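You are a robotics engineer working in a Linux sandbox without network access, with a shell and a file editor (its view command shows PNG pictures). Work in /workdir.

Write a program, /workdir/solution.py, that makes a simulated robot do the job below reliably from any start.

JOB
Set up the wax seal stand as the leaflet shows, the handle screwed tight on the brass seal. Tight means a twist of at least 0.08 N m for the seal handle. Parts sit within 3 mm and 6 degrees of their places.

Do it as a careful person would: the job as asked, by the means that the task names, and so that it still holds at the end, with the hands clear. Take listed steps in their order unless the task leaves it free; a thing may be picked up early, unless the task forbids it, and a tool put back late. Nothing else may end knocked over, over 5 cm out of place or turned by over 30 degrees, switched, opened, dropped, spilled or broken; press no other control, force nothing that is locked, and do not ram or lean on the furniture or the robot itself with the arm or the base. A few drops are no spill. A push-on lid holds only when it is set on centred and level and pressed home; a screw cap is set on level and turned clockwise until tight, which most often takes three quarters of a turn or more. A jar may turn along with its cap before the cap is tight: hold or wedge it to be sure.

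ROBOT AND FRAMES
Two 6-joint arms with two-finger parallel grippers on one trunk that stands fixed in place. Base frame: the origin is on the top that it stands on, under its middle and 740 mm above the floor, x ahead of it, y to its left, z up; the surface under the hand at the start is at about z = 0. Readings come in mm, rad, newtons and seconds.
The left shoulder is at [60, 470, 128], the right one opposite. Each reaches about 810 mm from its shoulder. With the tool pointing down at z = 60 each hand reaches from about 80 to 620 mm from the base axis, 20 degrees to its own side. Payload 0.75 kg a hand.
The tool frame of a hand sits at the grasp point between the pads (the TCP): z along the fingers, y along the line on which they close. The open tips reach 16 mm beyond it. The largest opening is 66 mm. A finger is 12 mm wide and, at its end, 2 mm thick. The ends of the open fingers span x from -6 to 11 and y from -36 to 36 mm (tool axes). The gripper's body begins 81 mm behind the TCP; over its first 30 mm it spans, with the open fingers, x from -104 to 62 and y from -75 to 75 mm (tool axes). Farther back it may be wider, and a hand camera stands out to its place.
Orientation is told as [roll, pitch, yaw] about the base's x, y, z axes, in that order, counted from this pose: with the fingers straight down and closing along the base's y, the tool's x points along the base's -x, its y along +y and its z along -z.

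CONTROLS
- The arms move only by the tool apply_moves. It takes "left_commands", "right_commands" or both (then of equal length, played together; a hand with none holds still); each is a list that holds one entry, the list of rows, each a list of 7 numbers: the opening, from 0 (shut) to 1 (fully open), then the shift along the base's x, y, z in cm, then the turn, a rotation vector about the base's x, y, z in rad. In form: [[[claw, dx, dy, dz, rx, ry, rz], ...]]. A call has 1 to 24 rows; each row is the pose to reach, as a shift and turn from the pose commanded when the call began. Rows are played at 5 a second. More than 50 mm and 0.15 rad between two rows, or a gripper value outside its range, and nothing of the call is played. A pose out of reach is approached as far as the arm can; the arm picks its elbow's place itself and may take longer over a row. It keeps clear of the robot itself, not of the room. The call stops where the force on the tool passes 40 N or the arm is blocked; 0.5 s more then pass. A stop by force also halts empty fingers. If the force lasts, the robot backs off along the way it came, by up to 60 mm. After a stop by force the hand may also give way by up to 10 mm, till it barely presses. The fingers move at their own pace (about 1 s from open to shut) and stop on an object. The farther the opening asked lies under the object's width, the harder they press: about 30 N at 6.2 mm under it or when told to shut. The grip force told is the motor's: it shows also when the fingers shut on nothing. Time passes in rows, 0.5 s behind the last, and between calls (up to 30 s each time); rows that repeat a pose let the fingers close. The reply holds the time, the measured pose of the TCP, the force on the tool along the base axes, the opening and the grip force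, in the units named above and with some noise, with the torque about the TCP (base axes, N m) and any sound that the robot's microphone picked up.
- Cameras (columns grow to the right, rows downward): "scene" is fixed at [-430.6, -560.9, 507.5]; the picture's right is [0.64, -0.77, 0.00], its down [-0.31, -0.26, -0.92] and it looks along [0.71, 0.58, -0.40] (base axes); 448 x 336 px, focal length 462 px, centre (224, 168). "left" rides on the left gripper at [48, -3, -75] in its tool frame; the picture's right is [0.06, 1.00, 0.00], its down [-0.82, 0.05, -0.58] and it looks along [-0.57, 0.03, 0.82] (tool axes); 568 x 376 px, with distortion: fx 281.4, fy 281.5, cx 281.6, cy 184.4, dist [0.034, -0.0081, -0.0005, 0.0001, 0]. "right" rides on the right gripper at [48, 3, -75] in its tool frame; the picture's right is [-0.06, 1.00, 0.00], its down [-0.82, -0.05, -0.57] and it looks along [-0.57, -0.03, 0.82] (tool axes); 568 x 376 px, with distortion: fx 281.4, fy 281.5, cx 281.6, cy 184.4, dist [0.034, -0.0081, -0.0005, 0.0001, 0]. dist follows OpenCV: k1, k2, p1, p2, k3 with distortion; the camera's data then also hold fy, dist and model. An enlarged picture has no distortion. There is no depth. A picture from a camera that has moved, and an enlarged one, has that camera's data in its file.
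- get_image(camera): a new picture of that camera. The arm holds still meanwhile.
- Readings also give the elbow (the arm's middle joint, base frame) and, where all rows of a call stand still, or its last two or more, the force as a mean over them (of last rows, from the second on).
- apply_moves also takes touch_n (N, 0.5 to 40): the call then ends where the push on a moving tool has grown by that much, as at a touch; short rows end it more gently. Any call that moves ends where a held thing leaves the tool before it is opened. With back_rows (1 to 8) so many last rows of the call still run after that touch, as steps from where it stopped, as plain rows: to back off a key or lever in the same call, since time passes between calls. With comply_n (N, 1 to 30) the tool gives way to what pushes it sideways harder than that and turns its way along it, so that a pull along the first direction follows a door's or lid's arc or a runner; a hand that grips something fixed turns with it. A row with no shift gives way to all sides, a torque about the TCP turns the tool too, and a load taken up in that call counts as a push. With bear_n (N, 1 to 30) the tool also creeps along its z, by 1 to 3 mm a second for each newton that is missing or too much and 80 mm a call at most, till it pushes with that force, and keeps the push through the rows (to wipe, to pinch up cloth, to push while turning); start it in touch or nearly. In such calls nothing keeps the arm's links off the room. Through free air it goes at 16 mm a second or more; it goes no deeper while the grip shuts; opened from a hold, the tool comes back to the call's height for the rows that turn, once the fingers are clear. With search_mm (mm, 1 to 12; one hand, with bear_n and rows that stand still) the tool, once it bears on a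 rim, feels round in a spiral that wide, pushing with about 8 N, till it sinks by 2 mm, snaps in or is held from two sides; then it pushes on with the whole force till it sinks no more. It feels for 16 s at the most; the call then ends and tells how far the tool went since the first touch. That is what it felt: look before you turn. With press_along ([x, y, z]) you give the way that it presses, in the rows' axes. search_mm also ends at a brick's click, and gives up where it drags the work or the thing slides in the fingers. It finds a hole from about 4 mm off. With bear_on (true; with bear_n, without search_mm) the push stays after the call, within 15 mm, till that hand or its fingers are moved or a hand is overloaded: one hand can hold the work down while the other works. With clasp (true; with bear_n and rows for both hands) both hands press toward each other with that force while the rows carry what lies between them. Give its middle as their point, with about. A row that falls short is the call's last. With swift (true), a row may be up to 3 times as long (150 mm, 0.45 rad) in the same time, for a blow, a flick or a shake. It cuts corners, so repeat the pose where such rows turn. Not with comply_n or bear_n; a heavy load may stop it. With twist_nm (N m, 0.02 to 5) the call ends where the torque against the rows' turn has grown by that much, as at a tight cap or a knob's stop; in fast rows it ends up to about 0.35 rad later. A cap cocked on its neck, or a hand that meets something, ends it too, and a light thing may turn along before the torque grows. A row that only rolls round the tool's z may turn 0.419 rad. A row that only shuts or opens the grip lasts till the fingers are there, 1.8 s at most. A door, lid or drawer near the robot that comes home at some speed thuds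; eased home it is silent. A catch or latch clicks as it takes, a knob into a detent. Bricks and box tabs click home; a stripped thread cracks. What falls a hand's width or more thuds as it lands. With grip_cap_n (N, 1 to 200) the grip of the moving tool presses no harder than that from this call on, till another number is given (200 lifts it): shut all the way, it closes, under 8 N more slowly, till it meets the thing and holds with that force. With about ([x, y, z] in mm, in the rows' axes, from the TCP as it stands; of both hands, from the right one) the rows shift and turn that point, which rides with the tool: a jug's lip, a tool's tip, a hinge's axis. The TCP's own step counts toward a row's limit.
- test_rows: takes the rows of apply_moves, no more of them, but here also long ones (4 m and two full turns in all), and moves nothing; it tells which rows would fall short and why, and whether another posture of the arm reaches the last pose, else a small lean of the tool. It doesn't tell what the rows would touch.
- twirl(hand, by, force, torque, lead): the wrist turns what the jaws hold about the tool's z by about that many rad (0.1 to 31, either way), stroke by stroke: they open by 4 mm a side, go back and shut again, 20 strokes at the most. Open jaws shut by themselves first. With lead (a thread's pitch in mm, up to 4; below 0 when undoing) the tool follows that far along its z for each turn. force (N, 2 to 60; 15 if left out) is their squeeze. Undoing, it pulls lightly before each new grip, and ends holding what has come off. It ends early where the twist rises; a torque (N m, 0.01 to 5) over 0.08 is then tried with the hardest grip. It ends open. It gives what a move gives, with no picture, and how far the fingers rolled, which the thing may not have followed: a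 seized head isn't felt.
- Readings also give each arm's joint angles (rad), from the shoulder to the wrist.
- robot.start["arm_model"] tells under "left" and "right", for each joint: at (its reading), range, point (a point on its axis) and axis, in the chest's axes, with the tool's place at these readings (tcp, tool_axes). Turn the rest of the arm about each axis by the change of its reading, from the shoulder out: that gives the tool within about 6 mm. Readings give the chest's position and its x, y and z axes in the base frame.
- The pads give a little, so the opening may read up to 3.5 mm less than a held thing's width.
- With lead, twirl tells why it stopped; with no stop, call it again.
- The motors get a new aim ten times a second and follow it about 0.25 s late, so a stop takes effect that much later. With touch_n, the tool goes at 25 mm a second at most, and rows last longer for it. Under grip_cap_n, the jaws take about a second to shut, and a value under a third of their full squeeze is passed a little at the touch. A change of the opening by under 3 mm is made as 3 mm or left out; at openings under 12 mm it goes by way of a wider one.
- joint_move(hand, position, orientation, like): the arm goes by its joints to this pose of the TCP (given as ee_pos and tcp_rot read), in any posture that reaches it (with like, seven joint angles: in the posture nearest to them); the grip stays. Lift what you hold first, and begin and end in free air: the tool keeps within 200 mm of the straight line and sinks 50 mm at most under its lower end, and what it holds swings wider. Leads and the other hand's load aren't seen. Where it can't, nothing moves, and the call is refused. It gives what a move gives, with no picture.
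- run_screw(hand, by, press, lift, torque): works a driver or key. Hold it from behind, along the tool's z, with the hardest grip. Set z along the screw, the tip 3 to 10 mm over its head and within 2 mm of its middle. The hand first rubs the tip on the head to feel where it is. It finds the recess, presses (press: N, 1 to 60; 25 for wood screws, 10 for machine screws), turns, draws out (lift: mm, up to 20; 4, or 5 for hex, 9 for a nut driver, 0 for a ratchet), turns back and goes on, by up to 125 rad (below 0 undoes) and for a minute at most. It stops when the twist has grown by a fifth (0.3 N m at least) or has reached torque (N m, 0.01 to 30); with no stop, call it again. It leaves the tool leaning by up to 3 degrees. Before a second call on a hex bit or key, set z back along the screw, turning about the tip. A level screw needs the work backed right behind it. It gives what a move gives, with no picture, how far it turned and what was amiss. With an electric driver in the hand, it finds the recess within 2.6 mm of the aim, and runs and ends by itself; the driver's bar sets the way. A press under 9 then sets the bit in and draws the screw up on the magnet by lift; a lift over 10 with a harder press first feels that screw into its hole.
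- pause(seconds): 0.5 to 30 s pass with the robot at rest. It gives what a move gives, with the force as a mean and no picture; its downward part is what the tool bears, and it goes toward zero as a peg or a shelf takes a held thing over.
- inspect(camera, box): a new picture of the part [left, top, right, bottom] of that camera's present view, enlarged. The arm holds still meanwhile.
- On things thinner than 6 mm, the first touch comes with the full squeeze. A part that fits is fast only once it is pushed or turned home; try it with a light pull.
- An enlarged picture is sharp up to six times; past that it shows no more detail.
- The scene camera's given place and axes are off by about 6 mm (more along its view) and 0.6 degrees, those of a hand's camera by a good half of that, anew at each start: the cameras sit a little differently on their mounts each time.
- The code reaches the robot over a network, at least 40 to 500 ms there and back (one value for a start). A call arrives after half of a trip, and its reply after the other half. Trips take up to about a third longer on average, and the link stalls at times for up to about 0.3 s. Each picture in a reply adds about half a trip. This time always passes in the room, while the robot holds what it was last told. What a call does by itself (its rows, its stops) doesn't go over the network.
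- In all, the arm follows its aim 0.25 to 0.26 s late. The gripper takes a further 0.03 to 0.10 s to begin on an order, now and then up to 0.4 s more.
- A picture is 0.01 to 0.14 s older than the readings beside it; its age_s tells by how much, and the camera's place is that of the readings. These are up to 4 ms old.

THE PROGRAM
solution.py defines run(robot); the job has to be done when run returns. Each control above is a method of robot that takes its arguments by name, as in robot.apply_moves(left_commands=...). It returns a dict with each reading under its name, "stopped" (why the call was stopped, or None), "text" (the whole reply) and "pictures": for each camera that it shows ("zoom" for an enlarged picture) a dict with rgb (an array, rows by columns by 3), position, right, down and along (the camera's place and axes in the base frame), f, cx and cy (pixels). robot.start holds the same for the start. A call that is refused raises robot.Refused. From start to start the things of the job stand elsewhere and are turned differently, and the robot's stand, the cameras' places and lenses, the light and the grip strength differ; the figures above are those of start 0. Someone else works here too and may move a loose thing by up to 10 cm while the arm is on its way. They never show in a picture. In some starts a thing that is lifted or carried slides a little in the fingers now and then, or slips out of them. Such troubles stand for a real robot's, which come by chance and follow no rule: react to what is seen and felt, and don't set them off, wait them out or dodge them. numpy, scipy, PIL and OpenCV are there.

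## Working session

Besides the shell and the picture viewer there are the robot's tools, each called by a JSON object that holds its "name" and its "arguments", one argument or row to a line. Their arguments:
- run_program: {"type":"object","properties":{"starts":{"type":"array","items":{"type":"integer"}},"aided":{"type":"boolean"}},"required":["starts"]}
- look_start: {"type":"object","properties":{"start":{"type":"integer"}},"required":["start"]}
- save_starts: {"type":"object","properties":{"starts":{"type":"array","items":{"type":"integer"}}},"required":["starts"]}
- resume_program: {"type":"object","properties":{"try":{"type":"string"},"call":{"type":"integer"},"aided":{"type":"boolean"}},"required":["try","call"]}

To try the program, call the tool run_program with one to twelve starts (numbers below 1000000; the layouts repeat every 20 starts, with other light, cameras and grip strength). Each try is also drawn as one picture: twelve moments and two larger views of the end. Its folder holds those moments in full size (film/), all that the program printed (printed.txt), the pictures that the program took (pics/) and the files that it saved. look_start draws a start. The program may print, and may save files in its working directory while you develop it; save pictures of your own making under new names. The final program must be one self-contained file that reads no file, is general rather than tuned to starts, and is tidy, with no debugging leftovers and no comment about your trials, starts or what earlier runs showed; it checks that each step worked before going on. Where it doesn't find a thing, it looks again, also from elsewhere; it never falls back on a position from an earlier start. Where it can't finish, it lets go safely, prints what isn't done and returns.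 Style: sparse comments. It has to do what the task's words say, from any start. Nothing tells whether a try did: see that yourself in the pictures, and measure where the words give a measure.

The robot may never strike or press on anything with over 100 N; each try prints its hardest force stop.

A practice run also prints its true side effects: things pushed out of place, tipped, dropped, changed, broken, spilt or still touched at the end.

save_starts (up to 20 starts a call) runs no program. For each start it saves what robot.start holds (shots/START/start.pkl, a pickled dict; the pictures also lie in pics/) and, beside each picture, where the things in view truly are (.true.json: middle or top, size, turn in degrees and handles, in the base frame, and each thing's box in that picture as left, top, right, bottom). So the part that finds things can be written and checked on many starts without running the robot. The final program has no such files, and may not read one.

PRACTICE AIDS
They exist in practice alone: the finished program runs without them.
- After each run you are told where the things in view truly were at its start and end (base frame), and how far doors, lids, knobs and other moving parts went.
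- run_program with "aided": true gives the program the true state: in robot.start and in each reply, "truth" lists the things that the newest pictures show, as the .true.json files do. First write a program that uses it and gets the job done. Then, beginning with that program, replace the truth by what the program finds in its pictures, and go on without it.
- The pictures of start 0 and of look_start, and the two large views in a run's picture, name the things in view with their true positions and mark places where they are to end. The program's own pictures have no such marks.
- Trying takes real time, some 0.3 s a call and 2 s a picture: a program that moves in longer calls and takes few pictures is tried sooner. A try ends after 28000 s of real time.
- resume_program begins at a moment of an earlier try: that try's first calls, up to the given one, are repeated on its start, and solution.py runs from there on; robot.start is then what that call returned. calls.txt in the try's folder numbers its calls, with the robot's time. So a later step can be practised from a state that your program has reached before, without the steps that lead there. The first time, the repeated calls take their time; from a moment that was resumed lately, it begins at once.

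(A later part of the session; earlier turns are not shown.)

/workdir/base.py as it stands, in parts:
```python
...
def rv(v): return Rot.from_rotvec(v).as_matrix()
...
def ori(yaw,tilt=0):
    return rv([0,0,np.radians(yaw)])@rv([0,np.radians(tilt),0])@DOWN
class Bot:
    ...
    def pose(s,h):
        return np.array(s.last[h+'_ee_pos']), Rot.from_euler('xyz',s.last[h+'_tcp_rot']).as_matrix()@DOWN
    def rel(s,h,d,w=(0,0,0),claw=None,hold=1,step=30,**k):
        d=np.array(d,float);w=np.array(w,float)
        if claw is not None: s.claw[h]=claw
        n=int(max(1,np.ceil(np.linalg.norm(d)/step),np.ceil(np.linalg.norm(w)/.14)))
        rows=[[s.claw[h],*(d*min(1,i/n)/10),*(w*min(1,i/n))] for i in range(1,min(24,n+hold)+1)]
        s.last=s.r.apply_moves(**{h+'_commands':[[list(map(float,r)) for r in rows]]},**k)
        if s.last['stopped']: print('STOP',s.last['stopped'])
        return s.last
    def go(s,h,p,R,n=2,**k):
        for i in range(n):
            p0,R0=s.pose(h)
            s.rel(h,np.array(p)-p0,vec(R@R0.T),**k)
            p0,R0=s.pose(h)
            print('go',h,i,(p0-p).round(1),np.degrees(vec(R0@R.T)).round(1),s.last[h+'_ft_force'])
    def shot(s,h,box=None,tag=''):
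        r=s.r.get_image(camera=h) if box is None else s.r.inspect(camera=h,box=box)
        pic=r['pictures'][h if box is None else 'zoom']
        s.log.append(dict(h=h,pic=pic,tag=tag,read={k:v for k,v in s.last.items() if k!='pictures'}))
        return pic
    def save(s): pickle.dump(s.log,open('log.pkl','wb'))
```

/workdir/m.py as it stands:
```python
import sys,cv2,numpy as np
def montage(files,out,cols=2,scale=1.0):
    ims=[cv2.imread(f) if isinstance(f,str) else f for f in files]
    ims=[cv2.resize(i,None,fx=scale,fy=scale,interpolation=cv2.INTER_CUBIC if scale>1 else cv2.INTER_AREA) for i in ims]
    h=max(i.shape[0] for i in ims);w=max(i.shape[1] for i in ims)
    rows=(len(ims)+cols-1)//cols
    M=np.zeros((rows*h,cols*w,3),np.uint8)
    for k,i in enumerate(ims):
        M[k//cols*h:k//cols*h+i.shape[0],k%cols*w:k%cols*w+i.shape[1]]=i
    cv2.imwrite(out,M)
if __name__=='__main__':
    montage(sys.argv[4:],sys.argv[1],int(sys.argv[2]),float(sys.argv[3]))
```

{"name": "run_program", "arguments": {
  "starts": [0]
}}

```text
start 0: the program ran to its end; ended at 84 s after 72 calls; force stops 0; side effects: none; picture: runs/003_start0/film.png
truly, at the start (base frame, mm): tea light middle [281.0, -31.0, 15.0], turned 124.0 degrees; wax stove middle [317.0, -195.0, 35.0], turned -108.0 degrees; melting spoon middle [261.0, 190.0, 11.0], turned 158.0 degrees; brass seal middle [103.0, -192.0, 21.0], turned 160.0 degrees; seal handle middle [158.0, -219.0, 20.0], turned 135.0 degrees; wax seal stand leaflet middle [481.0, -130.0, 133.0], turned -92.0 degrees; marble stand middle [195.0, -75.0, 47.0], turned -90.0 degrees; wax seal board middle [215.0, -75.0, 10.0], turned -90.0 degrees; jute twine middle [530.0, -505.0, 37.0], turned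 90.0 degrees
truly, at the end (base frame, mm): tea light middle [281.0, -31.0, 15.0], turned 124.0 degrees; wax stove middle [317.0, -195.0, 35.0], turned -108.0 degrees; melting spoon middle [261.0, 190.0, 11.0], turned 158.0 degrees; brass seal middle [103.0, -192.0, 21.0], turned 160.0 degrees; seal handle middle [158.0, -219.0, 20.0], turned 135.0 degrees; wax seal stand leaflet middle [481.0, -130.0, 133.0], turned -92.0 degrees; wax seal board middle [215.0, -75.0, 10.0], turned -90.0 degrees; marble stand middle [195.0, -75.0, 47.0], turned -90.0 degrees; envelope pack middle [520.0, 415.0, 10.0], turned -83.0 degrees
nger_force: 0.0
left_joint angles: [0.955, -0.101, 0.0, 1.682, 0.002, 1.559, 0.956]
left_elbow: [77.0, 445.9, 432.9]
right_ee_pos: [280.4, -311.1, 350.0]
right_tcp_rot: [-0.007, 0.007, 0.002]
right_ft_force: [1.3, 0.7, 1.5]
right_torque: [-0.15, 0.16, 0.01]
right_grip_width: 65.9
right_finger_force: 0.1
right_joint angles: [0.625, -0.206, 0.0, 1.379, -0.002, 1.977, 0.623]
right_elbow: [57.8, -472.1, 433.9]
left joints allow a turn about the tool's z of: [4.014, -2.094]
chest position: [-0.3, -0.1, 128.0]
chest axes: [[1.0, 0.0, 0.0], [0.0, 1.0, 0.0], [0.0, 0.0, 1.0]]
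go right 0 [-1.1 -1.9 -0.4] [ 0.1 -0.2 -0.5] [-7.0, -14.1, -6.7]
go right 1 [ 0.   0.3 -0.3] [-0.3  0.3  0.1] [-7.2, -14.4, -7.3]
go right 2 [ 0.1  0.7 -0.3] [-0.2  0.3  0. ] [0.4, -0.7, 1.6]
dict_keys(['stopped', 'text', 'taken', 'pictures']) taken
go right 0 [-0.2 -3.  -0.7] [-0.2  0.7 -0.2] [-4.4, -17.7, -3.9]
go right 1 [-0.4  0.   0. ] [0.2 0.2 0.1] [-2.8, -14.0, -2.1]
go right 2 [-0.4  0.3  0. ] [0.2 0.2 0.1] [-2.5, -11.5, -1.9]
go right 0 [-0.1  1.2 -9.5] [-2.5 -0.2  0.4] [7.0, 13.7, -1.3]
go right 1 [-0.2  0.3 -0.6] [-0.2 -0.  -0.2] [7.5, 14.7, 0.1]
go right 2 [ 0.   0.  -0.3] [-0.2 -0.  -0.2] [6.7, 14.2, -1.0]
go right 0 [1.  0.5 6.1] [0.4 0.3 1.2] [5.9, 11.6, 0.0]
go right 1 [ 0.2 -0.8  2.2] [ 0.2 -0.7  0.2] [4.6, 10.8, 0.7]
go right 2 [-1.  -0.5  2.4] [ 0.4 -0.2 -0.2] [-2.3, -1.9, -0.7]
0 1 [[0.2, 0.1, 0.2], [0.9, -0.1, 0.1], [1.7, -0.4, 0.1], [2.8, -0.8, 0.2], [4.1, -1.2, 0.2], [4.5, -1.2, 0.3]]
0 -1 [[0.0, 0.3, 0.3], [0.0, 0.5, 0.4], [-0.8, 0.9, 0.3], [-0.9, 0.9, 0.2], [-2.1, 1.2, 0.2], [-2.6, 1.1, 0.0]]
1 1 [[-0.8, 0.5, -0.1], [-1.1, 0.6, -0.1], [-1.0, 0.8, 0.0], [-1.5, 1.3, 0.4], [-1.3, 2.4, 0.7], [-1.5, 3.7, 0.4]]
1 -1 [[0.0, 0.3, 0.2], [0.0, 0.4, 0.2], [-0.1, 0.4, 0.2], [-0.1, 0.2, 0.0], [-0.3, -0.4, -0.5], [-0.9, -2.3, -2.0]]
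2 1 [[0.1, -0.3, -0.1], [0.1, -0.4, -0.1], [0.1, -0.8, 0.1], [-0.2, -1.3, 0.2], [-0.2, -2.0, 0.3], [-0.4, -2.7, 0.4]]
2 -1 [[0.1, 0.1, 0.2], [0.2, 0.3, 0.4], [0.1, 0.3, 0.6], [0.6, 1.5, 0.9], [0.6, 1.4, 0.8], [1.0, 2.3, 0.5]]
go right 0 [ 1.4  1.7 -1. ] [-0.3  0.1 -0.3] [4.8, 10.8, -2.1]
go right 1 [-0.8 -1.3 -0.4] [-0.   0.2  0.2] [5.5, 11.4, 0.4]
go right 0 [-1.4 -2.8 -3.2] [-0.5  0.3 -0.1] [-0.6, -0.9, -8.1]
go right 0 [-1.9  2.1  4.2] [ 0.9 -0.3 -0.1] [-12.0, -9.5, -3.3]
go right 1 [0.5 0.2 1.4] [ 0.4  0.1 -0.1] [-8.2, -6.9, -2.0]
go left 0 [-0.1  0.7  5.8] [-1.   1.   0.3] [0.8, -1.5, 5.8]
go left 1 [-0.2  0.6  0. ] [ 0.1 -0.  -0.1] [1.0, 0.5, 6.0]
```

```bash
cd /workdir; R=runs/003_start0; head -c 1500 $R/printed.txt; ls $R $R/pics | head -60; head -12 $R/calls.txt | cut -c1-250; python3 m.py v/a.png 3 1.0 $(ls $R/pics/*.png | tail -n +4)
```

```text
go left 0 [-0.3 -2.9  3. ] [ 0.3  0.3 -0.1] [7.9, -12.2, 7.0]
go left 1 [-0.2  0.8 -0.2] [-0.1 -0.   0.1] [7.4, -12.2, 4.8]
go left 2 [-0.2  0.9 -0.2] [-0.1 -0.   0.1] [5.9, -7.8, 2.4]
4.2843194007873535 dict_keys(['stopped', 'text', 'time_s', 'left_ee_pos', 'left_tcp_rot', 'left_ft_force', 'left_torque', 'left_grip_width', 'left_finger_force', 'left_joint angles', 'left_elbow', 'right_ee_pos', 'right_tcp_rot', 'right_ft_force', 'right_torque', 'right_grip_width', 'right_finger_force', 'right_joint angles', 'right_elbow', "left joints allow a turn about the tool's z of", 'chest position', 'chest axes', 'pictures']) dict_keys([]) time_s: 4.6
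left_ee_pos: [249.8, 200.9, 229.8]
left_tcp_rot: [-0.002, 0.0, 0.002]
left_ft_force: [5.9, -7.8, 2.4]
left_torque: [0.05, 0.14, 0.03]
left_grip_width: 65.9
left_finger_force: 0.0
left_joint angles: [0.955, -0.101, 0.0, 1.682, 0.002, 1.559, 0.956]
left_elbow: [77.0, 445.9, 432.9]
right_ee_pos: [280.4, -311.1, 350.0]
right_tcp_rot: [-0.007, 0.007, 0.002]
right_ft_force: [1.3, 0.7, 1.5]
right_torque: [-0.15, 0.16, 0.01]
right_grip_width: 65.9
right_finger_force: 0.1
right_joint angles: [0.625, -0.206, 0.0, 1.379, -0.002, 1.977, 0.623]
right_elbow: [57.8, -472.1, 433.9]
left joints allow a turn about the tool's z of: [4.014, -2.094]
chest position: [-0.3, -0.1, 128.0]
chest axes: [[1.0, 0.0, 0.0], [0.0, 1.0, 0.0], [0.0, 0.0, 1.0]]
go right 0 [-1.1 -1.9 -0.4] [ 0.1 -0.2 -0.5] [-7.0, -14.1, -6.7]
go right 1 [ 0.   0.3 -0.3] [-0.3  0.3  0.1] [-7.runs/003_start0:
calls.txt
film
film.png
log.pkl
pics
printed.txt
solution.py

runs/003_start0/pics:
000_left.json
000_left.png
000_right.json
000_right.png
000_scene.json
000_scene.png
008_right.json
008_right.png
009_right.json
009_right.png
014_right.json
014_right.png
019_right.json
019_right.png
020_zoom.json
020_zoom.png
025_right.json
025_right.png
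026_zoom.json
026_zoom.png
073_right.json
073_right.png
074_zoom.json
074_zoom.png
079_right.json
079_right.png
080_zoom.json
080_zoom.png
084_left.json
084_left.png
085_zoom.json
085_zoom.png
086_scene.json
086_scene.png
1 2.3 s apply_moves
2 3.5 s apply_moves
3 4.6 s apply_moves
4 7.2 s apply_moves
5 8.4 s apply_moves
6 9.5 s apply_moves
7 9.8 s get_image
8 10.2 s get_image
9 12.4 s apply_moves
10 13.6 s apply_moves
11 14.8 s apply_moves
12 15.1 s get_image
```

View /workdir/v/a.png

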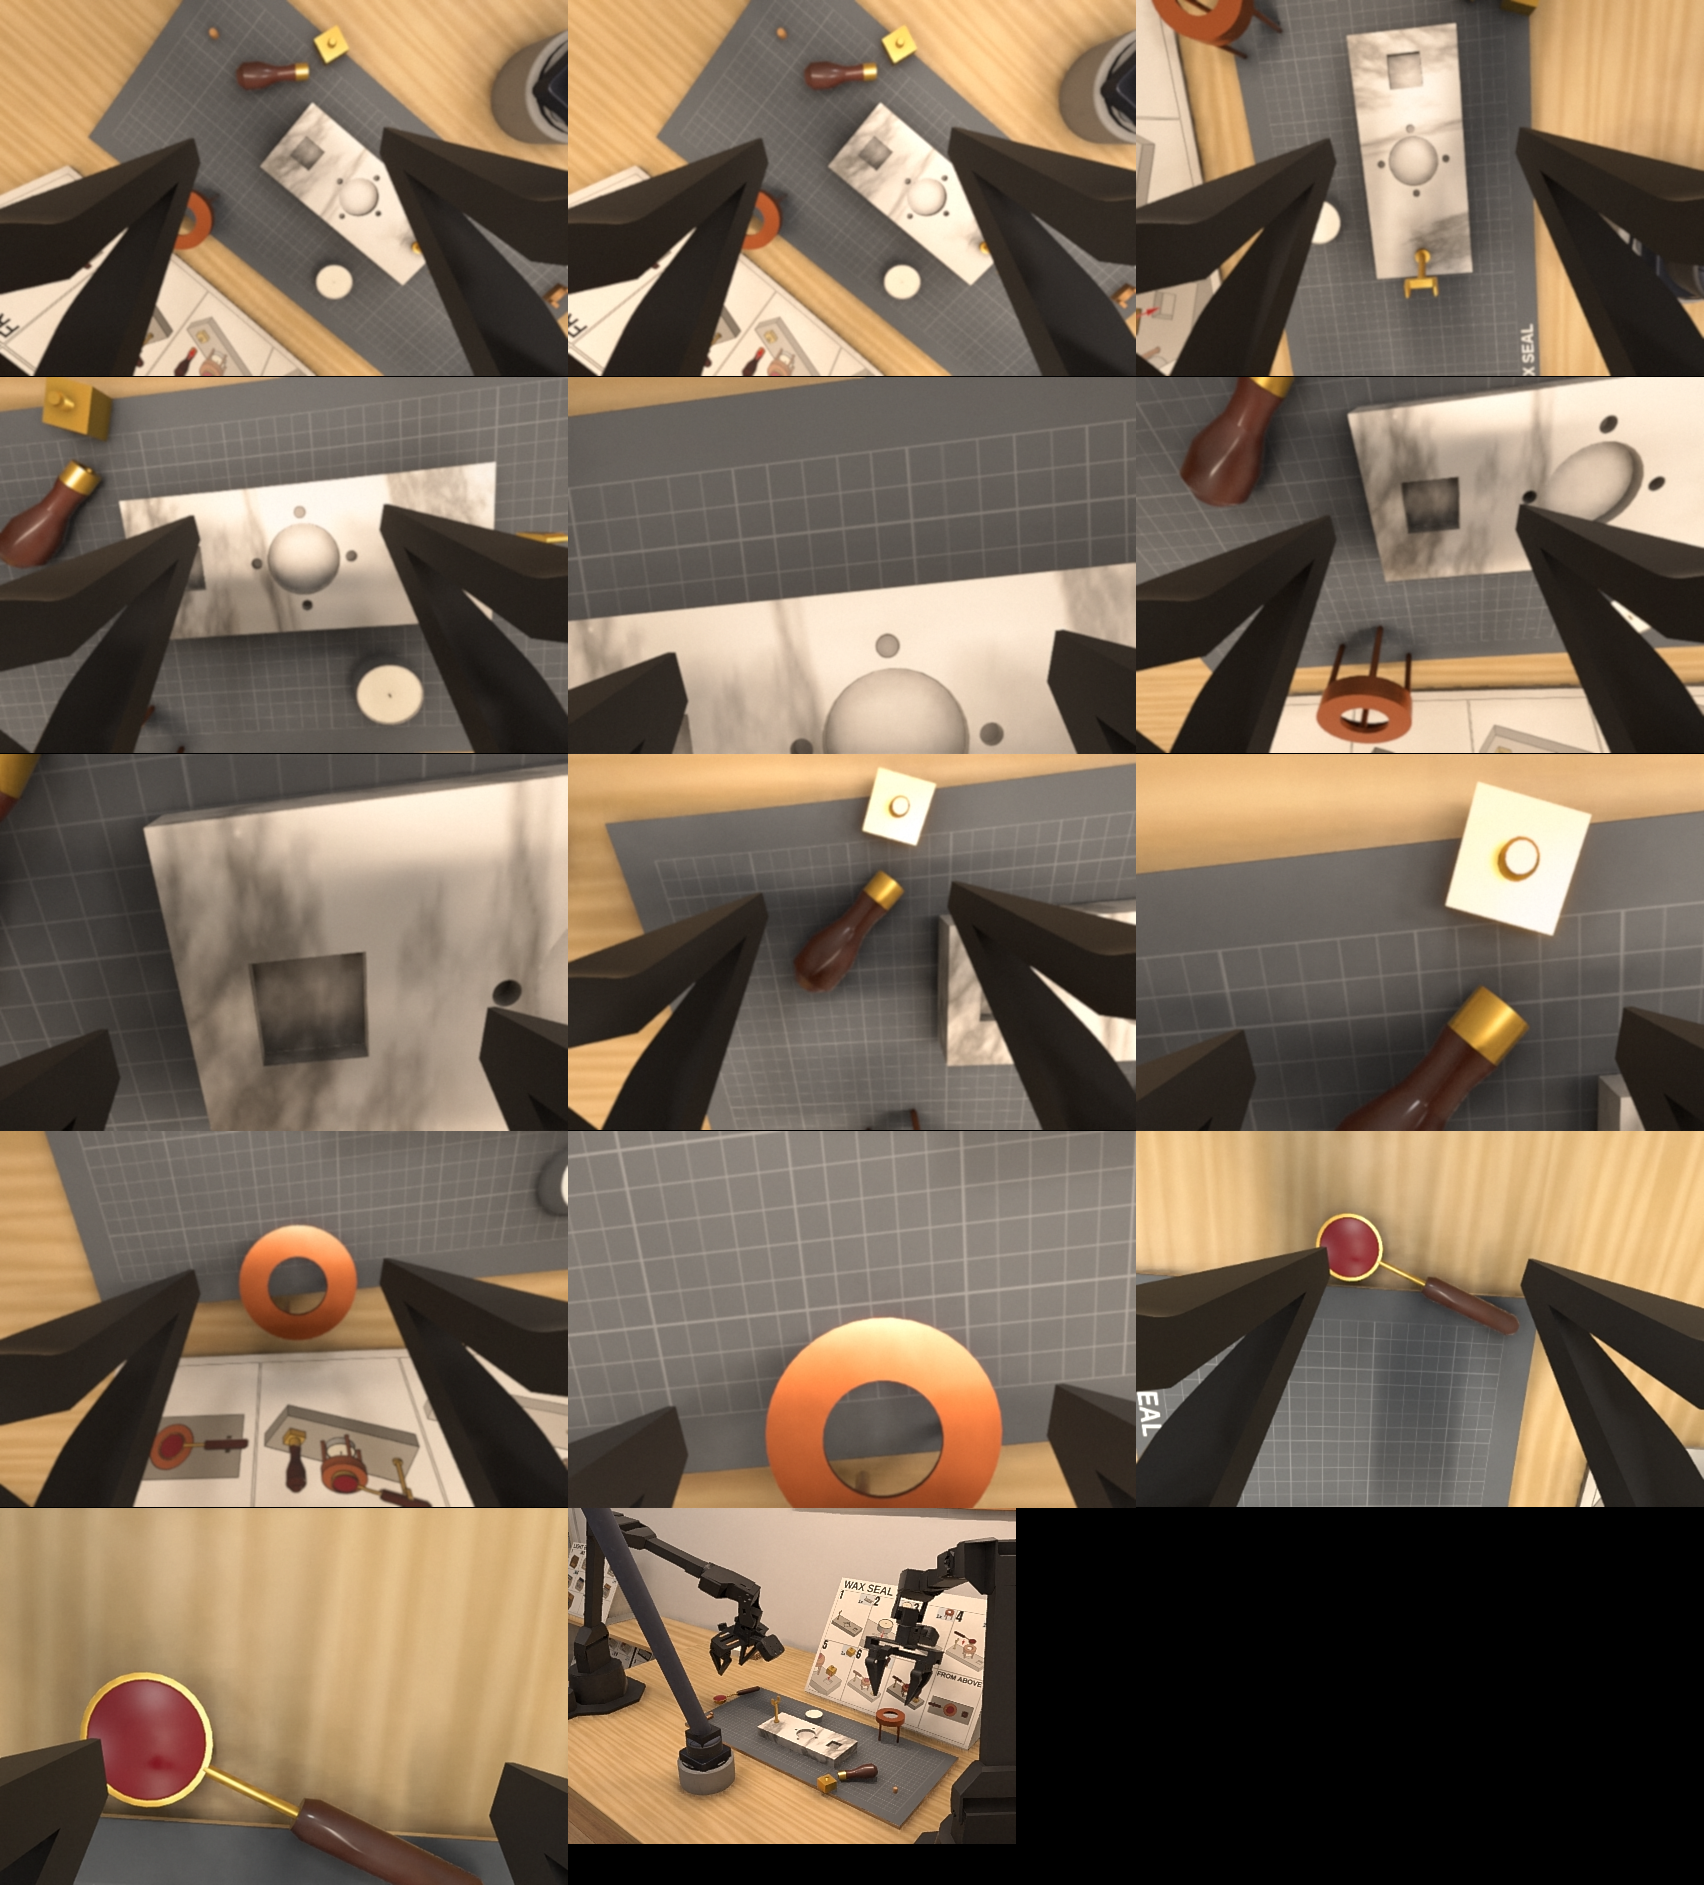

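```bash
cd /workdir; cat > e1.py <<'E'
import pickle,numpy as np,cv2,m
L=pickle.load(open('runs/003_start0/log.pkl','rb'))
def proj(pic,P):
    R=np.array([pic['right'],pic['down'],pic['along']]);X=(P-pic['position'])@R.T
    x=X[...,0]/X[...,2];y=X[...,1]/X[...,2]
    if 'dist' in pic:
        k=pic['dist'];r2=x*x+y*y;s=1+k[0]*r2+k[1]*r2*r2
        x,y=x*s+2*k[2]*x*y+k[3]*(r2+2*x*x),y*s+k[2]*(r2+2*y*y)+2*k[3]*x*y
    return pic['f']*x+pic['cx'],pic.get('fy',pic['f'])*y+pic['cy']
out=[]
for i in (0,1,2,6):
    pic=L[i]['pic']
    print({k:v for k,v in pic.items() if k!='rgb'})
    v,u=np.mgrid[0:480,0:900]
    P=np.stack([215+(240-v)/1.5,-75+(450-u)/1.5,np.full(u.shape,8.)],-1)
    a,b=proj(pic,P)
    im=cv2.remap(pic['rgb'][...,::-1].copy(),a.astype('f4'),b.astype('f4'),cv2.INTER_CUBIC)
    cv2.rectangle(im,(450-390,240-180),(450+390,240+180),(0,255,0),1)
    cv2.circle(im,(450,270),3,(0,0,255))
    out.append(im)
print({k:v for k,v in L[3]['pic'].items() if k!='rgb'})
m.montage(out,'v/a.png',2)
E
python3 e1.py
```

```text
{'position': array([ 190.7, -155.5,  307.8]), 'right': array([-0.6683,  0.7435, -0.0236]), 'down': array([0.7304, 0.6619, 0.1688]), 'along': array([ 0.1411,  0.0956, -0.9854]), 'f': 281.4, 'cx': 281.6, 'cy': 184.4, 'fy': 281.5, 'dist': array([ 0.034 , -0.0081, -0.0005,  0.0001,  0.    ]), 'model': 'radial', 'age_s': 0.099}
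{'position': array([177.4, -86.9, 248.1]), 'right': array([-0.9984,  0.0532, -0.0204]), 'down': array([0.0487, 0.9825, 0.1801]), 'along': array([ 0.0296,  0.1787, -0.9835]), 'f': 281.4, 'cx': 281.6, 'cy': 184.4, 'fy': 281.5, 'dist': array([ 0.034 , -0.0081, -0.0005,  0.0001,  0.    ]), 'model': 'radial', 'age_s': 0.109}
{'position': array([168.6, -72. , 178. ]), 'right': array([ 0.0588,  0.9979, -0.0275]), 'down': array([ 0.9833, -0.0532,  0.1741]), 'along': array([ 0.1723, -0.0372, -0.9844]), 'f': 281.4, 'cx': 281.6, 'cy': 184.4, 'fy': 281.5, 'dist': array([ 0.034 , -0.0081, -0.0005,  0.0001,  0.    ]), 'model': 'radial', 'age_s': 0.094}
{'position': array([ 112.9, -203.6,  154.7]), 'right': array([ 0.0543,  0.9984, -0.0157]), 'down': array([ 0.9397, -0.0458,  0.3389]), 'along': array([ 0.3377, -0.0332, -0.9406]), 'f': 281.4, 'cx': 281.6, 'cy': 184.4, 'fy': 281.5, 'dist': array([ 0.034 , -0.0081, -0.0005,  0.0001,  0.    ]), 'model': 'radial', 'age_s': 0.122}
{'position': array([168.6, -72. , 178. ]), 'right': array([ 0.0589,  0.9979, -0.0275]), 'down': array([ 0.9833, -0.0533,  0.1741]), 'along': array([ 0.1723, -0.0372, -0.9844]), 'f': 567.3, 'cx': 283.2, 'cy': 367.8, 'age_s': 0.1}
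```

View /workdir/v/a.png

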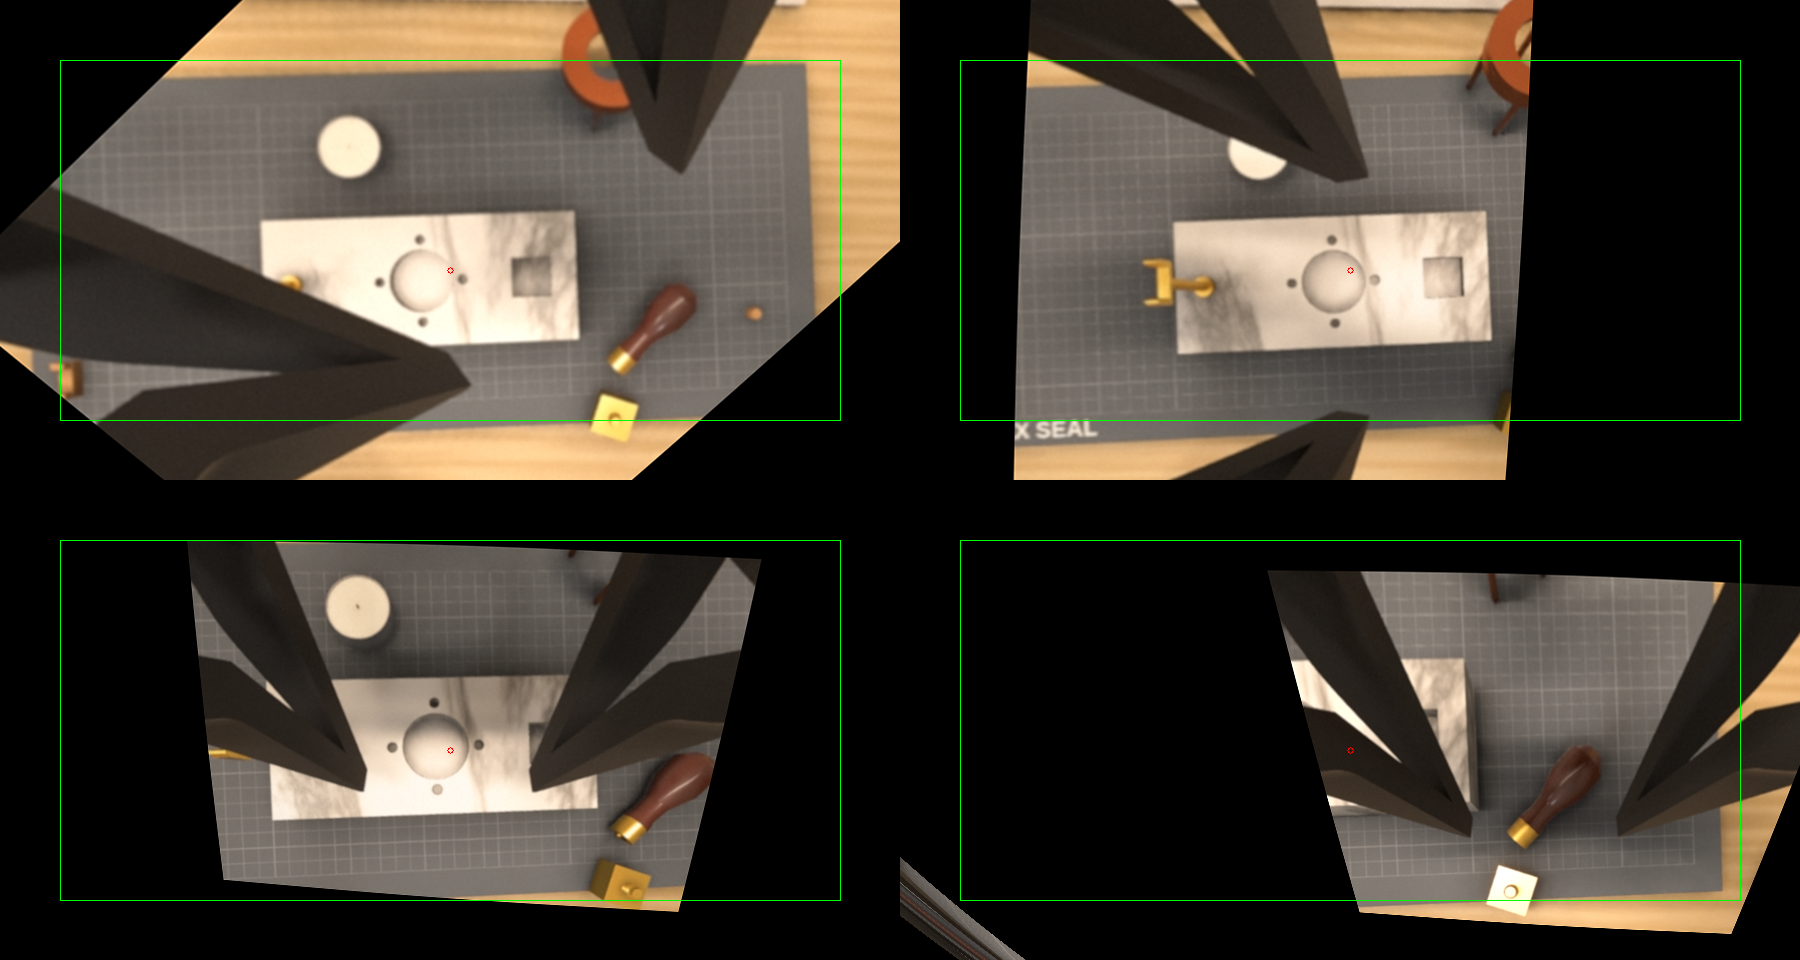

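```bash
cd /workdir; cat base.py > solution.py; cat >> solution.py <<'E'
def run(robot):
    b=Bot(robot)
    T={t['name']:t for t in robot.start['truth']}
    S=np.array(T['marble stand']['centre'])*[1,1,0]
    rng=np.random.default_rng(1)
    moves=[]
    orig=robot.apply_moves
    class P:
        def __getattr__(s,n): return getattr(robot,n)
        def apply_moves(s,**k):
            r=orig(**k); moves.append((k,{a:v for a,v in r.items() if a not in('pictures','truth','text')})); return r
    b.r=P()
    b.go('left',[230,380,250],ori(-30),1)
    for h,sg in(('right',-1),('left',1)):
        p,R=b.pose(h); b.go(h,[p[0]-60,p[1],260],R,1)
        for i in range(16):
            p=S+[rng.uniform(-40,50),sg*rng.uniform(-30,200),rng.uniform(125,200)]
            yaw=-sg*rng.uniform(-40,150)
            R=rv(rng.normal(0,.12,3))@ori(yaw,rng.uniform(-5,30))
            p0,R0=b.pose(h)
            b.go(h,p,R,1,step=40)
            b.shot(h,tag='cal')
        b.go(h,S+[0,0,125],ori(-sg*90,0),2)
        b.shot(h,tag='cal');
        for c in(0.5,0.2,0,1):
            b.rel(h,[0,0,0],claw=c,hold=4); b.shot(h,[100,60,470,305],tag='finger')
        for i in range(40):
            b.rel(h,rng.normal(0,2.5,3)-.15*(b.pose(h)[0]-S-[0,0,125]),rng.normal(0,.006,3),hold=2)
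        b.go(h,[230,sg*380,250],ori(-sg*30),1)
    b.save()
    pickle.dump((moves,{a:v for a,v in robot.start.items() if a!='pictures'}),open('moves.pkl','wb'))
E
```

```text
(no output)
```

{"name": "run_program", "arguments": {
  "starts": [0,6,13],
  "aided": true
}}

```text
start 0: the program ran to its end; ended at 257 s after 171 calls; force stops 0; side effects: none; picture: runs/004_start0/film.png
truly, at the start (base frame, mm): tea light middle [281.0, -31.0, 15.0], turned 124.0 degrees; wax stove middle [317.0, -195.0, 35.0], turned -108.0 degrees; melting spoon middle [261.0, 190.0, 11.0], turned 158.0 degrees; brass seal middle [103.0, -192.0, 21.0], turned 160.0 degrees; seal handle middle [158.0, -219.0, 20.0], turned 135.0 degrees; wax seal stand leaflet middle [481.0, -130.0, 133.0], turned -92.0 degrees; marble stand middle [195.0, -75.0, 47.0], turned -90.0 degrees; wax seal board middle [215.0, -75.0, 10.0], turned -90.0 degrees; jute twine middle [530.0, -505.0, 37.0], turned 90.0 degrees
truly, at the end (base frame, mm): tea light middle [281.0, -31.0, 15.0], turned 124.0 degrees; wax stove middle [317.0, -195.0, 35.0], turned -108.0 degrees; melting spoon middle [261.0, 190.0, 11.0], turned 158.0 degrees; brass seal middle [103.0, -192.0, 21.0], turned 160.0 degrees; seal handle middle [158.0, -219.0, 20.0], turned 135.0 degrees; envelope pack middle [520.0, 415.0, 10.0], turned -83.0 degrees; wax seal stand leaflet middle [481.0, -130.0, 133.0], turned -92.0 degrees; marble stand middle [195.0, -75.0, 47.0], turned -90.0 degrees; jute twine middle [530.0, -505.0, 37.0], turned 90.0 degrees; wax seal board middle [215.0, -75.0, 10.0], turned -90.0 degrees
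0]
go right 0 [0.6 0.1 0.4] [-0.3  0.2  0. ] [8.3, 5.5, 8.8]
go right 0 [-1.  -1.8  4.5] [ 0.1  1.  -0.3] [1.2, 0.0, 7.1]
go right 0 [-0.4 -1.2 -7.5] [-0.9  0.4  0.4] [-5.9, -20.3, -7.0]
go right 0 [-0.9  2.9 -5. ] [-1.2 -0.1  0.3] [7.7, 14.1, 1.1]
go right 0 [0.2 0.3 1.5] [ 0.2  0.8 -0.3] [9.1, 11.6, 4.3]
go right 0 [ 1.1 -0.2  0.8] [-1.6 -0.7  0.3] [8.4, 10.5, 4.6]
go right 0 [-0.6 -1.2  9.4] [-0.7  1.9 -0.3] [0.1, 1.6, 5.8]
go right 0 [  1.1   0.8 -10.4] [-1.3  1.   0.7] [9.0, 9.8, 3.0]
go right 0 [-0.4  2.3  2.8] [ 0.3 -0.3 -0.4] [7.1, 8.3, -0.1]
go right 0 [-1.5 -5.3  3. ] [-0.9  1.6 -0.7] [-1.7, -19.3, -4.3]
go right 0 [-0.7  3.2 -4.9] [-1.2 -0.5  0.7] [2.6, 14.6, 1.7]
go right 0 [1.  0.1 2.9] [ 0.5  0.7 -1. ] [4.7, 11.4, 3.9]
go right 0 [-1.4 -5.1  2.4] [-0.6 -0.9  0.4] [-2.8, -9.3, -2.5]
go right 0 [ 1.4  2.7 -1.2] [ 0.4  0.3 -0.7] [-6.7, -16.5, -6.4]
go right 0 [-0.8  1.2 -2.6] [-1.2  0.3  0.1] [2.8, 12.0, 3.3]
go right 0 [-1.4 -2.5  3.4] [-1.4 -1.   1. ] [-8.5, -9.7, -4.5]
go right 0 [ 1.9  2.9 -2.8] [-0.9  0.9 -0.2] [6.1, 9.8, 3.6]
go right 0 [ 0.8 -3.7  1.1] [ 0.8  1.1 -0.4] [-4.4, -14.1, -4.6]
go right 1 [ 0.4 -0.2  0.4] [-0.2 -0.   0.6] [-3.4, -14.9, -4.3]
go right 0 [-0.2  1.9  8.6] [-0.2 -0.9 -0.1] [0.1, 1.4, -8.8]
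go left 0 [ 2.7 -1.2  0.5] [-0.  -0.  -0.1] [8.0, -5.2, 7.2]
go left 0 [-2.8  4.5 -5.3] [0.3 0.9 0.4] [-3.5, 22.5, -4.2]
go left 0 [-0.2 -3.3 -7.6] [ 2.3  0.4 -0.6] [8.1, -12.4, -1.2]
go left 0 [0.  4.2 9. ] [-0.1  2.4  0.5] [-3.5, 18.3, -4.9]
go left 0 [-1.3 -3.3 -1.2] [-0.1 -0.6 -0.2] [-6.9, 28.2, -12.0]
go left 0 [  2.7  -0.7 -12.9] [ 2.8 -0.   0.2] [5.9, -17.6, 1.7]
go left 0 [0.5 4.3 8.4] [-0.4  2.9  3.7] [-1.6, 13.4, -3.9]
go left 0 [-1.5 -1.1 -9.8] [ 2.  -0.1 -0.6] [6.2, -18.4, 2.1]
go left 0 [ 2.   3.3 12. ] [-1.7  1.4  0.9] [-5.8, 21.6, -7.8]
go left 0 [-0.3 -0.8  0.4] [ 0.2 -0.1 -0.8] [-6.8, 30.8, -8.1]
go left 0 [  0.4  -4.1 -10.2] [ 2.  -0.1 -0.1] [10.2, -18.5, 3.3]
go left 0 [-0.2  2.2  6.5] [1.8 2.2 0.5] [2.5, -12.4, 7.6]
go left 0 [-0.7 -2.8 -7.2] [ 1.9 -0.1 -1.3] [5.0, -20.1, -0.3]
go left 0 [-2.   5.3 10.8] [-0.6  0.9  0.6] [-8.9, 24.2, -8.0]
go left 0 [ 15.1 -19.3  -5.7] [-11.7  -4.8 -25.2] [-5.1, 11.8, -7.2]
go left 0 [47.4 47.9 36.5] [-21.2   3.3  -6.5] [-4.7, 14.0, -7.8]
go left 0 [-4.   1.9 -9.3] [ 2.3  1.6 -0.3] [6.4, -17.8, 4.2]
go left 0 [2.1 4.7 8.7] [0.7 2.6 1. ] [-5.6, 24.0, -5.7]
go left 1 [-0.5 -1.1 -9.1] [ 0.8  0.2 -0. ] [5.4, -19.7, 6.0]
go left 0 [ 4.4 -2.3  7.5] [ 0.2 -0.7  0.4] [8.9, -5.5, 5.7]

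start 6: the program ran to its end; ended at 269 s after 171 calls; force stops 0; side effects: none; picture: runs/004_start6/film.png
truly, at the start (base frame, mm): tea light middle [344.0, 138.0, 15.0], turned 166.0 degrees; wax stove middle [367.0, 25.0, 35.0], turned -9.0 degrees; melting spoon middle [264.0, 290.0, 11.0], turned 161.0 degrees; brass seal middle [152.0, 124.0, 21.0], turned 175.0 degrees; seal handle middle [176.0, -10.0, 20.0], turned 67.0 degrees; marble stand middle [245.0, 25.0, 47.0], turned -90.0 degrees; wax seal board middle [265.0, 25.0, 10.0], turned -90.0 degrees; wax seal stand leaflet middle [521.0, -5.0, 133.0], turned -92.0 degrees
truly, at the end (base frame, mm): tea light middle [344.0, 138.0, 15.0], turned 166.0 degrees; wax stove middle [367.0, 25.0, 35.0], turned -9.0 degrees; melting spoon middle [264.0, 290.0, 11.0], turned 161.0 degrees; brass seal middle [152.0, 124.0, 21.0], turned 175.0 degrees; seal handle middle [176.0, -10.0, 20.0], turned 67.0 degrees; marble stand middle [245.0, 25.0, 47.0], turned -90.0 degrees; jute twine middle [580.0, -405.0, 37.0], turned 90.0 degrees; wax seal board middle [265.0, 25.0, 10.0], turned -90.0 degrees
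 0 [ 1.6  2.8 -7.9] [-0.9  0.2  0.1] [9.5, 24.2, 11.0]
go right 0 [-3.4 -3.5  8.7] [-2.6  2.8 -0.4] [6.4, 13.5, 2.9]
go right 0 [  0.2 -47.7  -4.7] [ 1.8  0.2 16.5] [-5.7, -14.8, -3.8]
go right 0 [ -0.8   1.4 -12.8] [-2.2  0.1  0.5] [11.8, 23.7, 2.1]
go right 0 [1.4 1.8 2.9] [ 0.4  0.8 -0.5] [12.3, 17.7, 4.2]
go right 0 [-0.   0.1  0.6] [-1.7 -1.4  0.6] [6.1, 10.3, 1.5]
go right 0 [-0.9 -1.8 14.3] [-0.9  2.2 -0.5] [1.6, 2.4, 6.4]
go right 0 [  0.6   1.3 -15.5] [-2.1  1.3  0.9] [10.2, 12.3, 0.8]
go right 0 [-0.6  1.7  3.2] [ 0.6  0.1 -0.6] [11.9, 13.7, 1.0]
go right 0 [ 27.9 -88.5   3. ] [  4.8  -4.8 -65.7] [-12.6, -23.5, -8.8]
go right 0 [ -0.9   0.1 -11.6] [-1.4  0.9  0.2] [7.1, 19.8, 1.4]
go right 0 [0.7 1.5 3.8] [ 0.4  0.7 -0.7] [7.1, 14.5, 1.9]
go right 0 [-1.  -4.9  7.4] [-0.7 -1.4  0.3] [-4.5, -13.9, -4.8]
go right 0 [ -4.2 -10.7  -6.9] [ 4.7 -3.5 -7.4] [-9.9, -25.0, -9.2]
go right 0 [-0.2  1.  -9.6] [-1.4  0.9  0.5] [5.9, 16.2, 1.9]
go right 0 [-0.9 -1.9  9.9] [-2.3 -0.8  1.1] [-8.1, -12.7, -3.9]
go right 0 [ 1.3  1.6 -8.2] [-1.1  1.2 -0.3] [7.6, 13.9, 2.7]
go right 0 [ 0.2 -2.1  5.2] [ 1.2  1.2 -0.2] [-8.6, -22.2, -5.7]
go right 1 [-0.4 -0.5  0.2] [-0.   0.2  0.4] [-7.1, -22.2, -6.3]
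go right 0 [ 2.6  3.2 21.7] [ 0.5 -2.2 -0.2] [7.1, 5.7, 7.4]
go left 0 [ 3.1 -1.5  1.5] [ 0.  -0.2 -0.1] [3.2, -3.7, 3.7]
go left 0 [-3.8  5.6 -5.2] [1.  1.  0.4] [-3.8, 13.0, -1.9]
go left 0 [ 0.8 -6.2 -4.7] [ 2.2  0.5 -0.4] [8.9, -10.2, 1.7]
go left 0 [0.3 5.2 4.8] [-0.3  2.2  0.4] [-4.6, 10.6, -2.5]
go left 0 [ 1.1 -1.9 -0.2] [-0.4 -0.6  0.1] [-5.6, 14.4, -7.6]
go left 0 [-1.3 -2.7 -6.2] [ 2.4  0.4 -0.3] [4.3, -9.7, -0.6]
go left 0 [1.4 2.6 5.4] [-0.4  1.9  0.3] [-4.4, 16.7, -8.3]
go left 0 [-1.9 -2.7 -5.1] [ 1.5  0.1 -0.4] [6.8, -12.1, 2.6]
go left 0 [1.4 3.3 6.5] [-1.4  0.9  0.6] [-6.0, 13.3, -5.3]
go left 0 [-0.1  0.3 -0.1] [ 0.1  0.  -0.6] [-5.2, 14.9, -3.7]
go left 0 [ 1.5 -5.4 -5.4] [ 1.3  0.6 -0.1] [9.0, -10.7, 1.3]
go left 0 [-0.9  2.3  2.4] [1.4 2.1 0.6] [2.7, -8.0, 4.1]
go left 0 [ 0.7 -1.7 -1.6] [ 1.  -0.4 -1.2] [5.3, -13.0, -1.4]
go left 0 [-3.9  5.   3.7] [-0.2  0.6  0.7] [-7.8, 12.5, -3.6]
go left 0 [ 1.6 -2.5  0.5] [ 0.7 -0.8 -0.7] [-9.8, 16.8, -7.4]
go left 0 [4.3 7.5 3.4] [-1.2  0.4  2.5] [-8.7, 25.5, -7.0]
go left 0 [-1.8 -3.6 -3.6] [ 1.6  0.6 -0.8] [7.8, -11.8, 3.4]
go left 0 [1.8 5.9 2.7] [-0.1  2.   0.9] [-5.5, 14.9, -2.8]
go left 1 [-1.3  1.1  0.5] [ 0.3  0.5 -0.3] [-6.2, 14.9, -1.9]
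go left 0 [ 4.5 -3.8  7.8] [ 0.3 -0.9  0.1] [6.9, -5.3, 5.2]

start 13: the program ran to its end; ended at 229 s after 171 calls; force stops 0; side effects: none; picture: runs/004_start13/film.png
truly, at the start (base frame, mm): tea light middle [402.0, 180.0, 15.0], turned -72.0 degrees; wax stove middle [304.0, -147.0, 35.0], turned 41.0 degrees; melting spoon middle [242.0, 246.0, 15.0], turned 87.0 degrees; brass seal middle [254.0, -250.0, 16.0], turned 74.0 degrees; seal handle middle [193.0, -151.0, 16.0], turned -126.0 degrees; marble stand middle [295.0, 25.0, 47.0], turned -90.0 degrees; wax seal board middle [315.0, 25.0, 10.0], turned -90.0 degrees; wax seal stand leaflet middle [604.0, -34.0, 133.0], turned -90.0 degrees
truly, at the end (base frame, mm): tea light middle [402.0, 180.0, 15.0], turned -72.0 degrees; wax stove middle [304.0, -147.0, 35.0], turned 41.0 degrees; melting spoon middle [242.0, 246.0, 15.0], turned 87.0 degrees; brass seal middle [254.0, -250.0, 16.0], turned 74.0 degrees; seal handle middle [193.0, -151.0, 16.0], turned -126.0 degrees; marble stand middle [295.0, 25.0, 47.0], turned -90.0 degrees; wax seal board middle [315.0, 25.0, 10.0], turned -90.0 degrees
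[-0.9  0.4  0. ] [9.9, 14.2, 7.8]
go right 0 [-2.2 -2.4 12.6] [-0.9  2.1 -0.2] [0.5, 3.4, 7.6]
go right 0 [ -2.1 -61.6 -18.6] [ 2.7  1.7 20.8] [-9.0, -19.5, -5.5]
go right 0 [  0.    3.1 -16.4] [-2.5  0.5  0.8] [18.3, 29.0, 3.9]
go right 0 [-2.   0.9  2.6] [ 0.8  0.6 -0.3] [17.4, 21.2, 5.5]
go right 0 [3.5 0.9 1.5] [-2.4 -0.6  0. ] [14.3, 18.5, 6.4]
go right 0 [-1.  -3.4 18.2] [-1.   2.9 -0.2] [3.5, 4.1, 6.7]
go right 0 [ -0.2   2.2 -18.9] [-2.3  1.5  1. ] [17.9, 18.7, 5.5]
go right 0 [0.1 1.4 2.4] [ 0.8  0.2 -0.5] [15.6, 16.3, 2.3]
go right 0 [  34.1 -108.2    6. ] [  6.3  -6.2 -80.6] [-17.7, -23.0, -9.0]
go right 0 [  0.8  -0.6 -15.1] [-1.4  1.4  0.3] [11.5, 22.1, 1.7]
go right 0 [0.3 2.9 4.1] [ 0.6  0.9 -0.7] [9.0, 15.5, 2.0]
go right 0 [-2.2 -5.   9.5] [-1.2 -1.6  0.2] [-6.4, -13.6, -4.4]
go right 0 [ -7.2 -18.3  -9. ] [  6.8  -5.8 -11.1] [-15.4, -26.8, -9.7]
go right 0 [ -0.8   0.9 -11.6] [-1.6  1.5  0.1] [9.2, 16.7, 1.1]
go right 0 [-0.7 -1.3 13.7] [-2.6 -1.   1.4] [-14.8, -18.9, -6.8]
go right 0 [  1.6   1.5 -12.3] [-1.2  1.3 -0.1] [11.4, 14.4, 2.7]
go right 0 [-0.5 -2.6  9.7] [ 1.7  1.4 -0.4] [-12.3, -26.4, -8.3]
go right 1 [-0.5 -0.5  0.2] [-0.   0.2  0.3] [-12.6, -27.0, -6.6]
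go right 0 [ 3.1  3.9 22.8] [ 0.  -2.4 -0.1] [7.8, 7.0, 6.5]
go left 0 [ 2.8 -0.3  1.8] [0. 0. 0.] [7.4, -4.2, 5.9]
go left 0 [-4.9  4.5 -3.1] [0.4 1.2 0.6] [-5.3, 14.6, -2.0]
go left 0 [ 1.1 -3.6 -8.7] [ 2.4  0.8 -1.1] [12.0, -10.6, 1.8]
go left 0 [-0.8  2.5  5. ] [-0.4  2.3  0.8] [2.0, -3.6, 1.6]
go left 0 [1.5 1.5 1.9] [-0.4 -0.5 -0.1] [-8.3, 16.4, -7.2]
go left 0 [-2.2 -4.7 -8.8] [ 2.8  0.8 -0.3] [9.0, -12.8, 2.1]
go left 0 [ 2.4  3.3 10.1] [-0.9  2.6  0.5] [-7.1, 18.4, -8.4]
go left 0 [-0.3 -2.1 -9.5] [ 1.9  0.3 -1. ] [9.7, -13.9, 1.5]
go left 0 [-0.6  2.7  8.7] [-1.4  0.7  1.1] [-7.9, 14.3, -5.2]
go left 0 [-0.3  0.2  0.6] [-0.1 -0.2 -0.8] [-7.6, 17.5, -4.9]
go left 0 [ 3.  -5.3 -9.1] [ 1.8  0.7 -0.1] [10.3, -10.8, -1.0]
go left 0 [-1.8  2.  -4.8] [2.7 3.  0.8] [9.2, -18.4, 3.4]
go left 0 [ 1.6 -2.6  6.5] [ 0.8 -1.1 -2. ] [8.2, -13.6, -1.9]
go left 0 [-4.5  5.9  6. ] [-0.4  0.5  0.7] [-10.2, 14.5, -4.4]
go left 0 [ 0.6 -2.5  1.3] [ 1.  -1.  -0.6] [-13.2, 17.2, -8.3]
go left 0 [15.8 31.  18.4] [-4.7  1.5  8.8] [-8.8, 15.8, -3.7]
go left 0 [-1.3 -1.8 -7.1] [ 1.9  0.9 -0.5] [11.2, -11.1, 3.8]
go left 0 [1.1 3.5 6.1] [-0.4  2.3  1.1] [-9.4, 18.3, -5.9]
go left 1 [ 0.  -2.1  4.8] [-0.5  0.  -0.6] [2.7, -3.1, 6.1]
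go left 0 [ 4.9 -4.   6.1] [ 0.5 -0.4 -0.1] [8.2, -6.4, 5.1]
```

```bash
ls /workdir/runs
```

```text
001_start0
003_start0
004_start0
004_start13
004_start6
```

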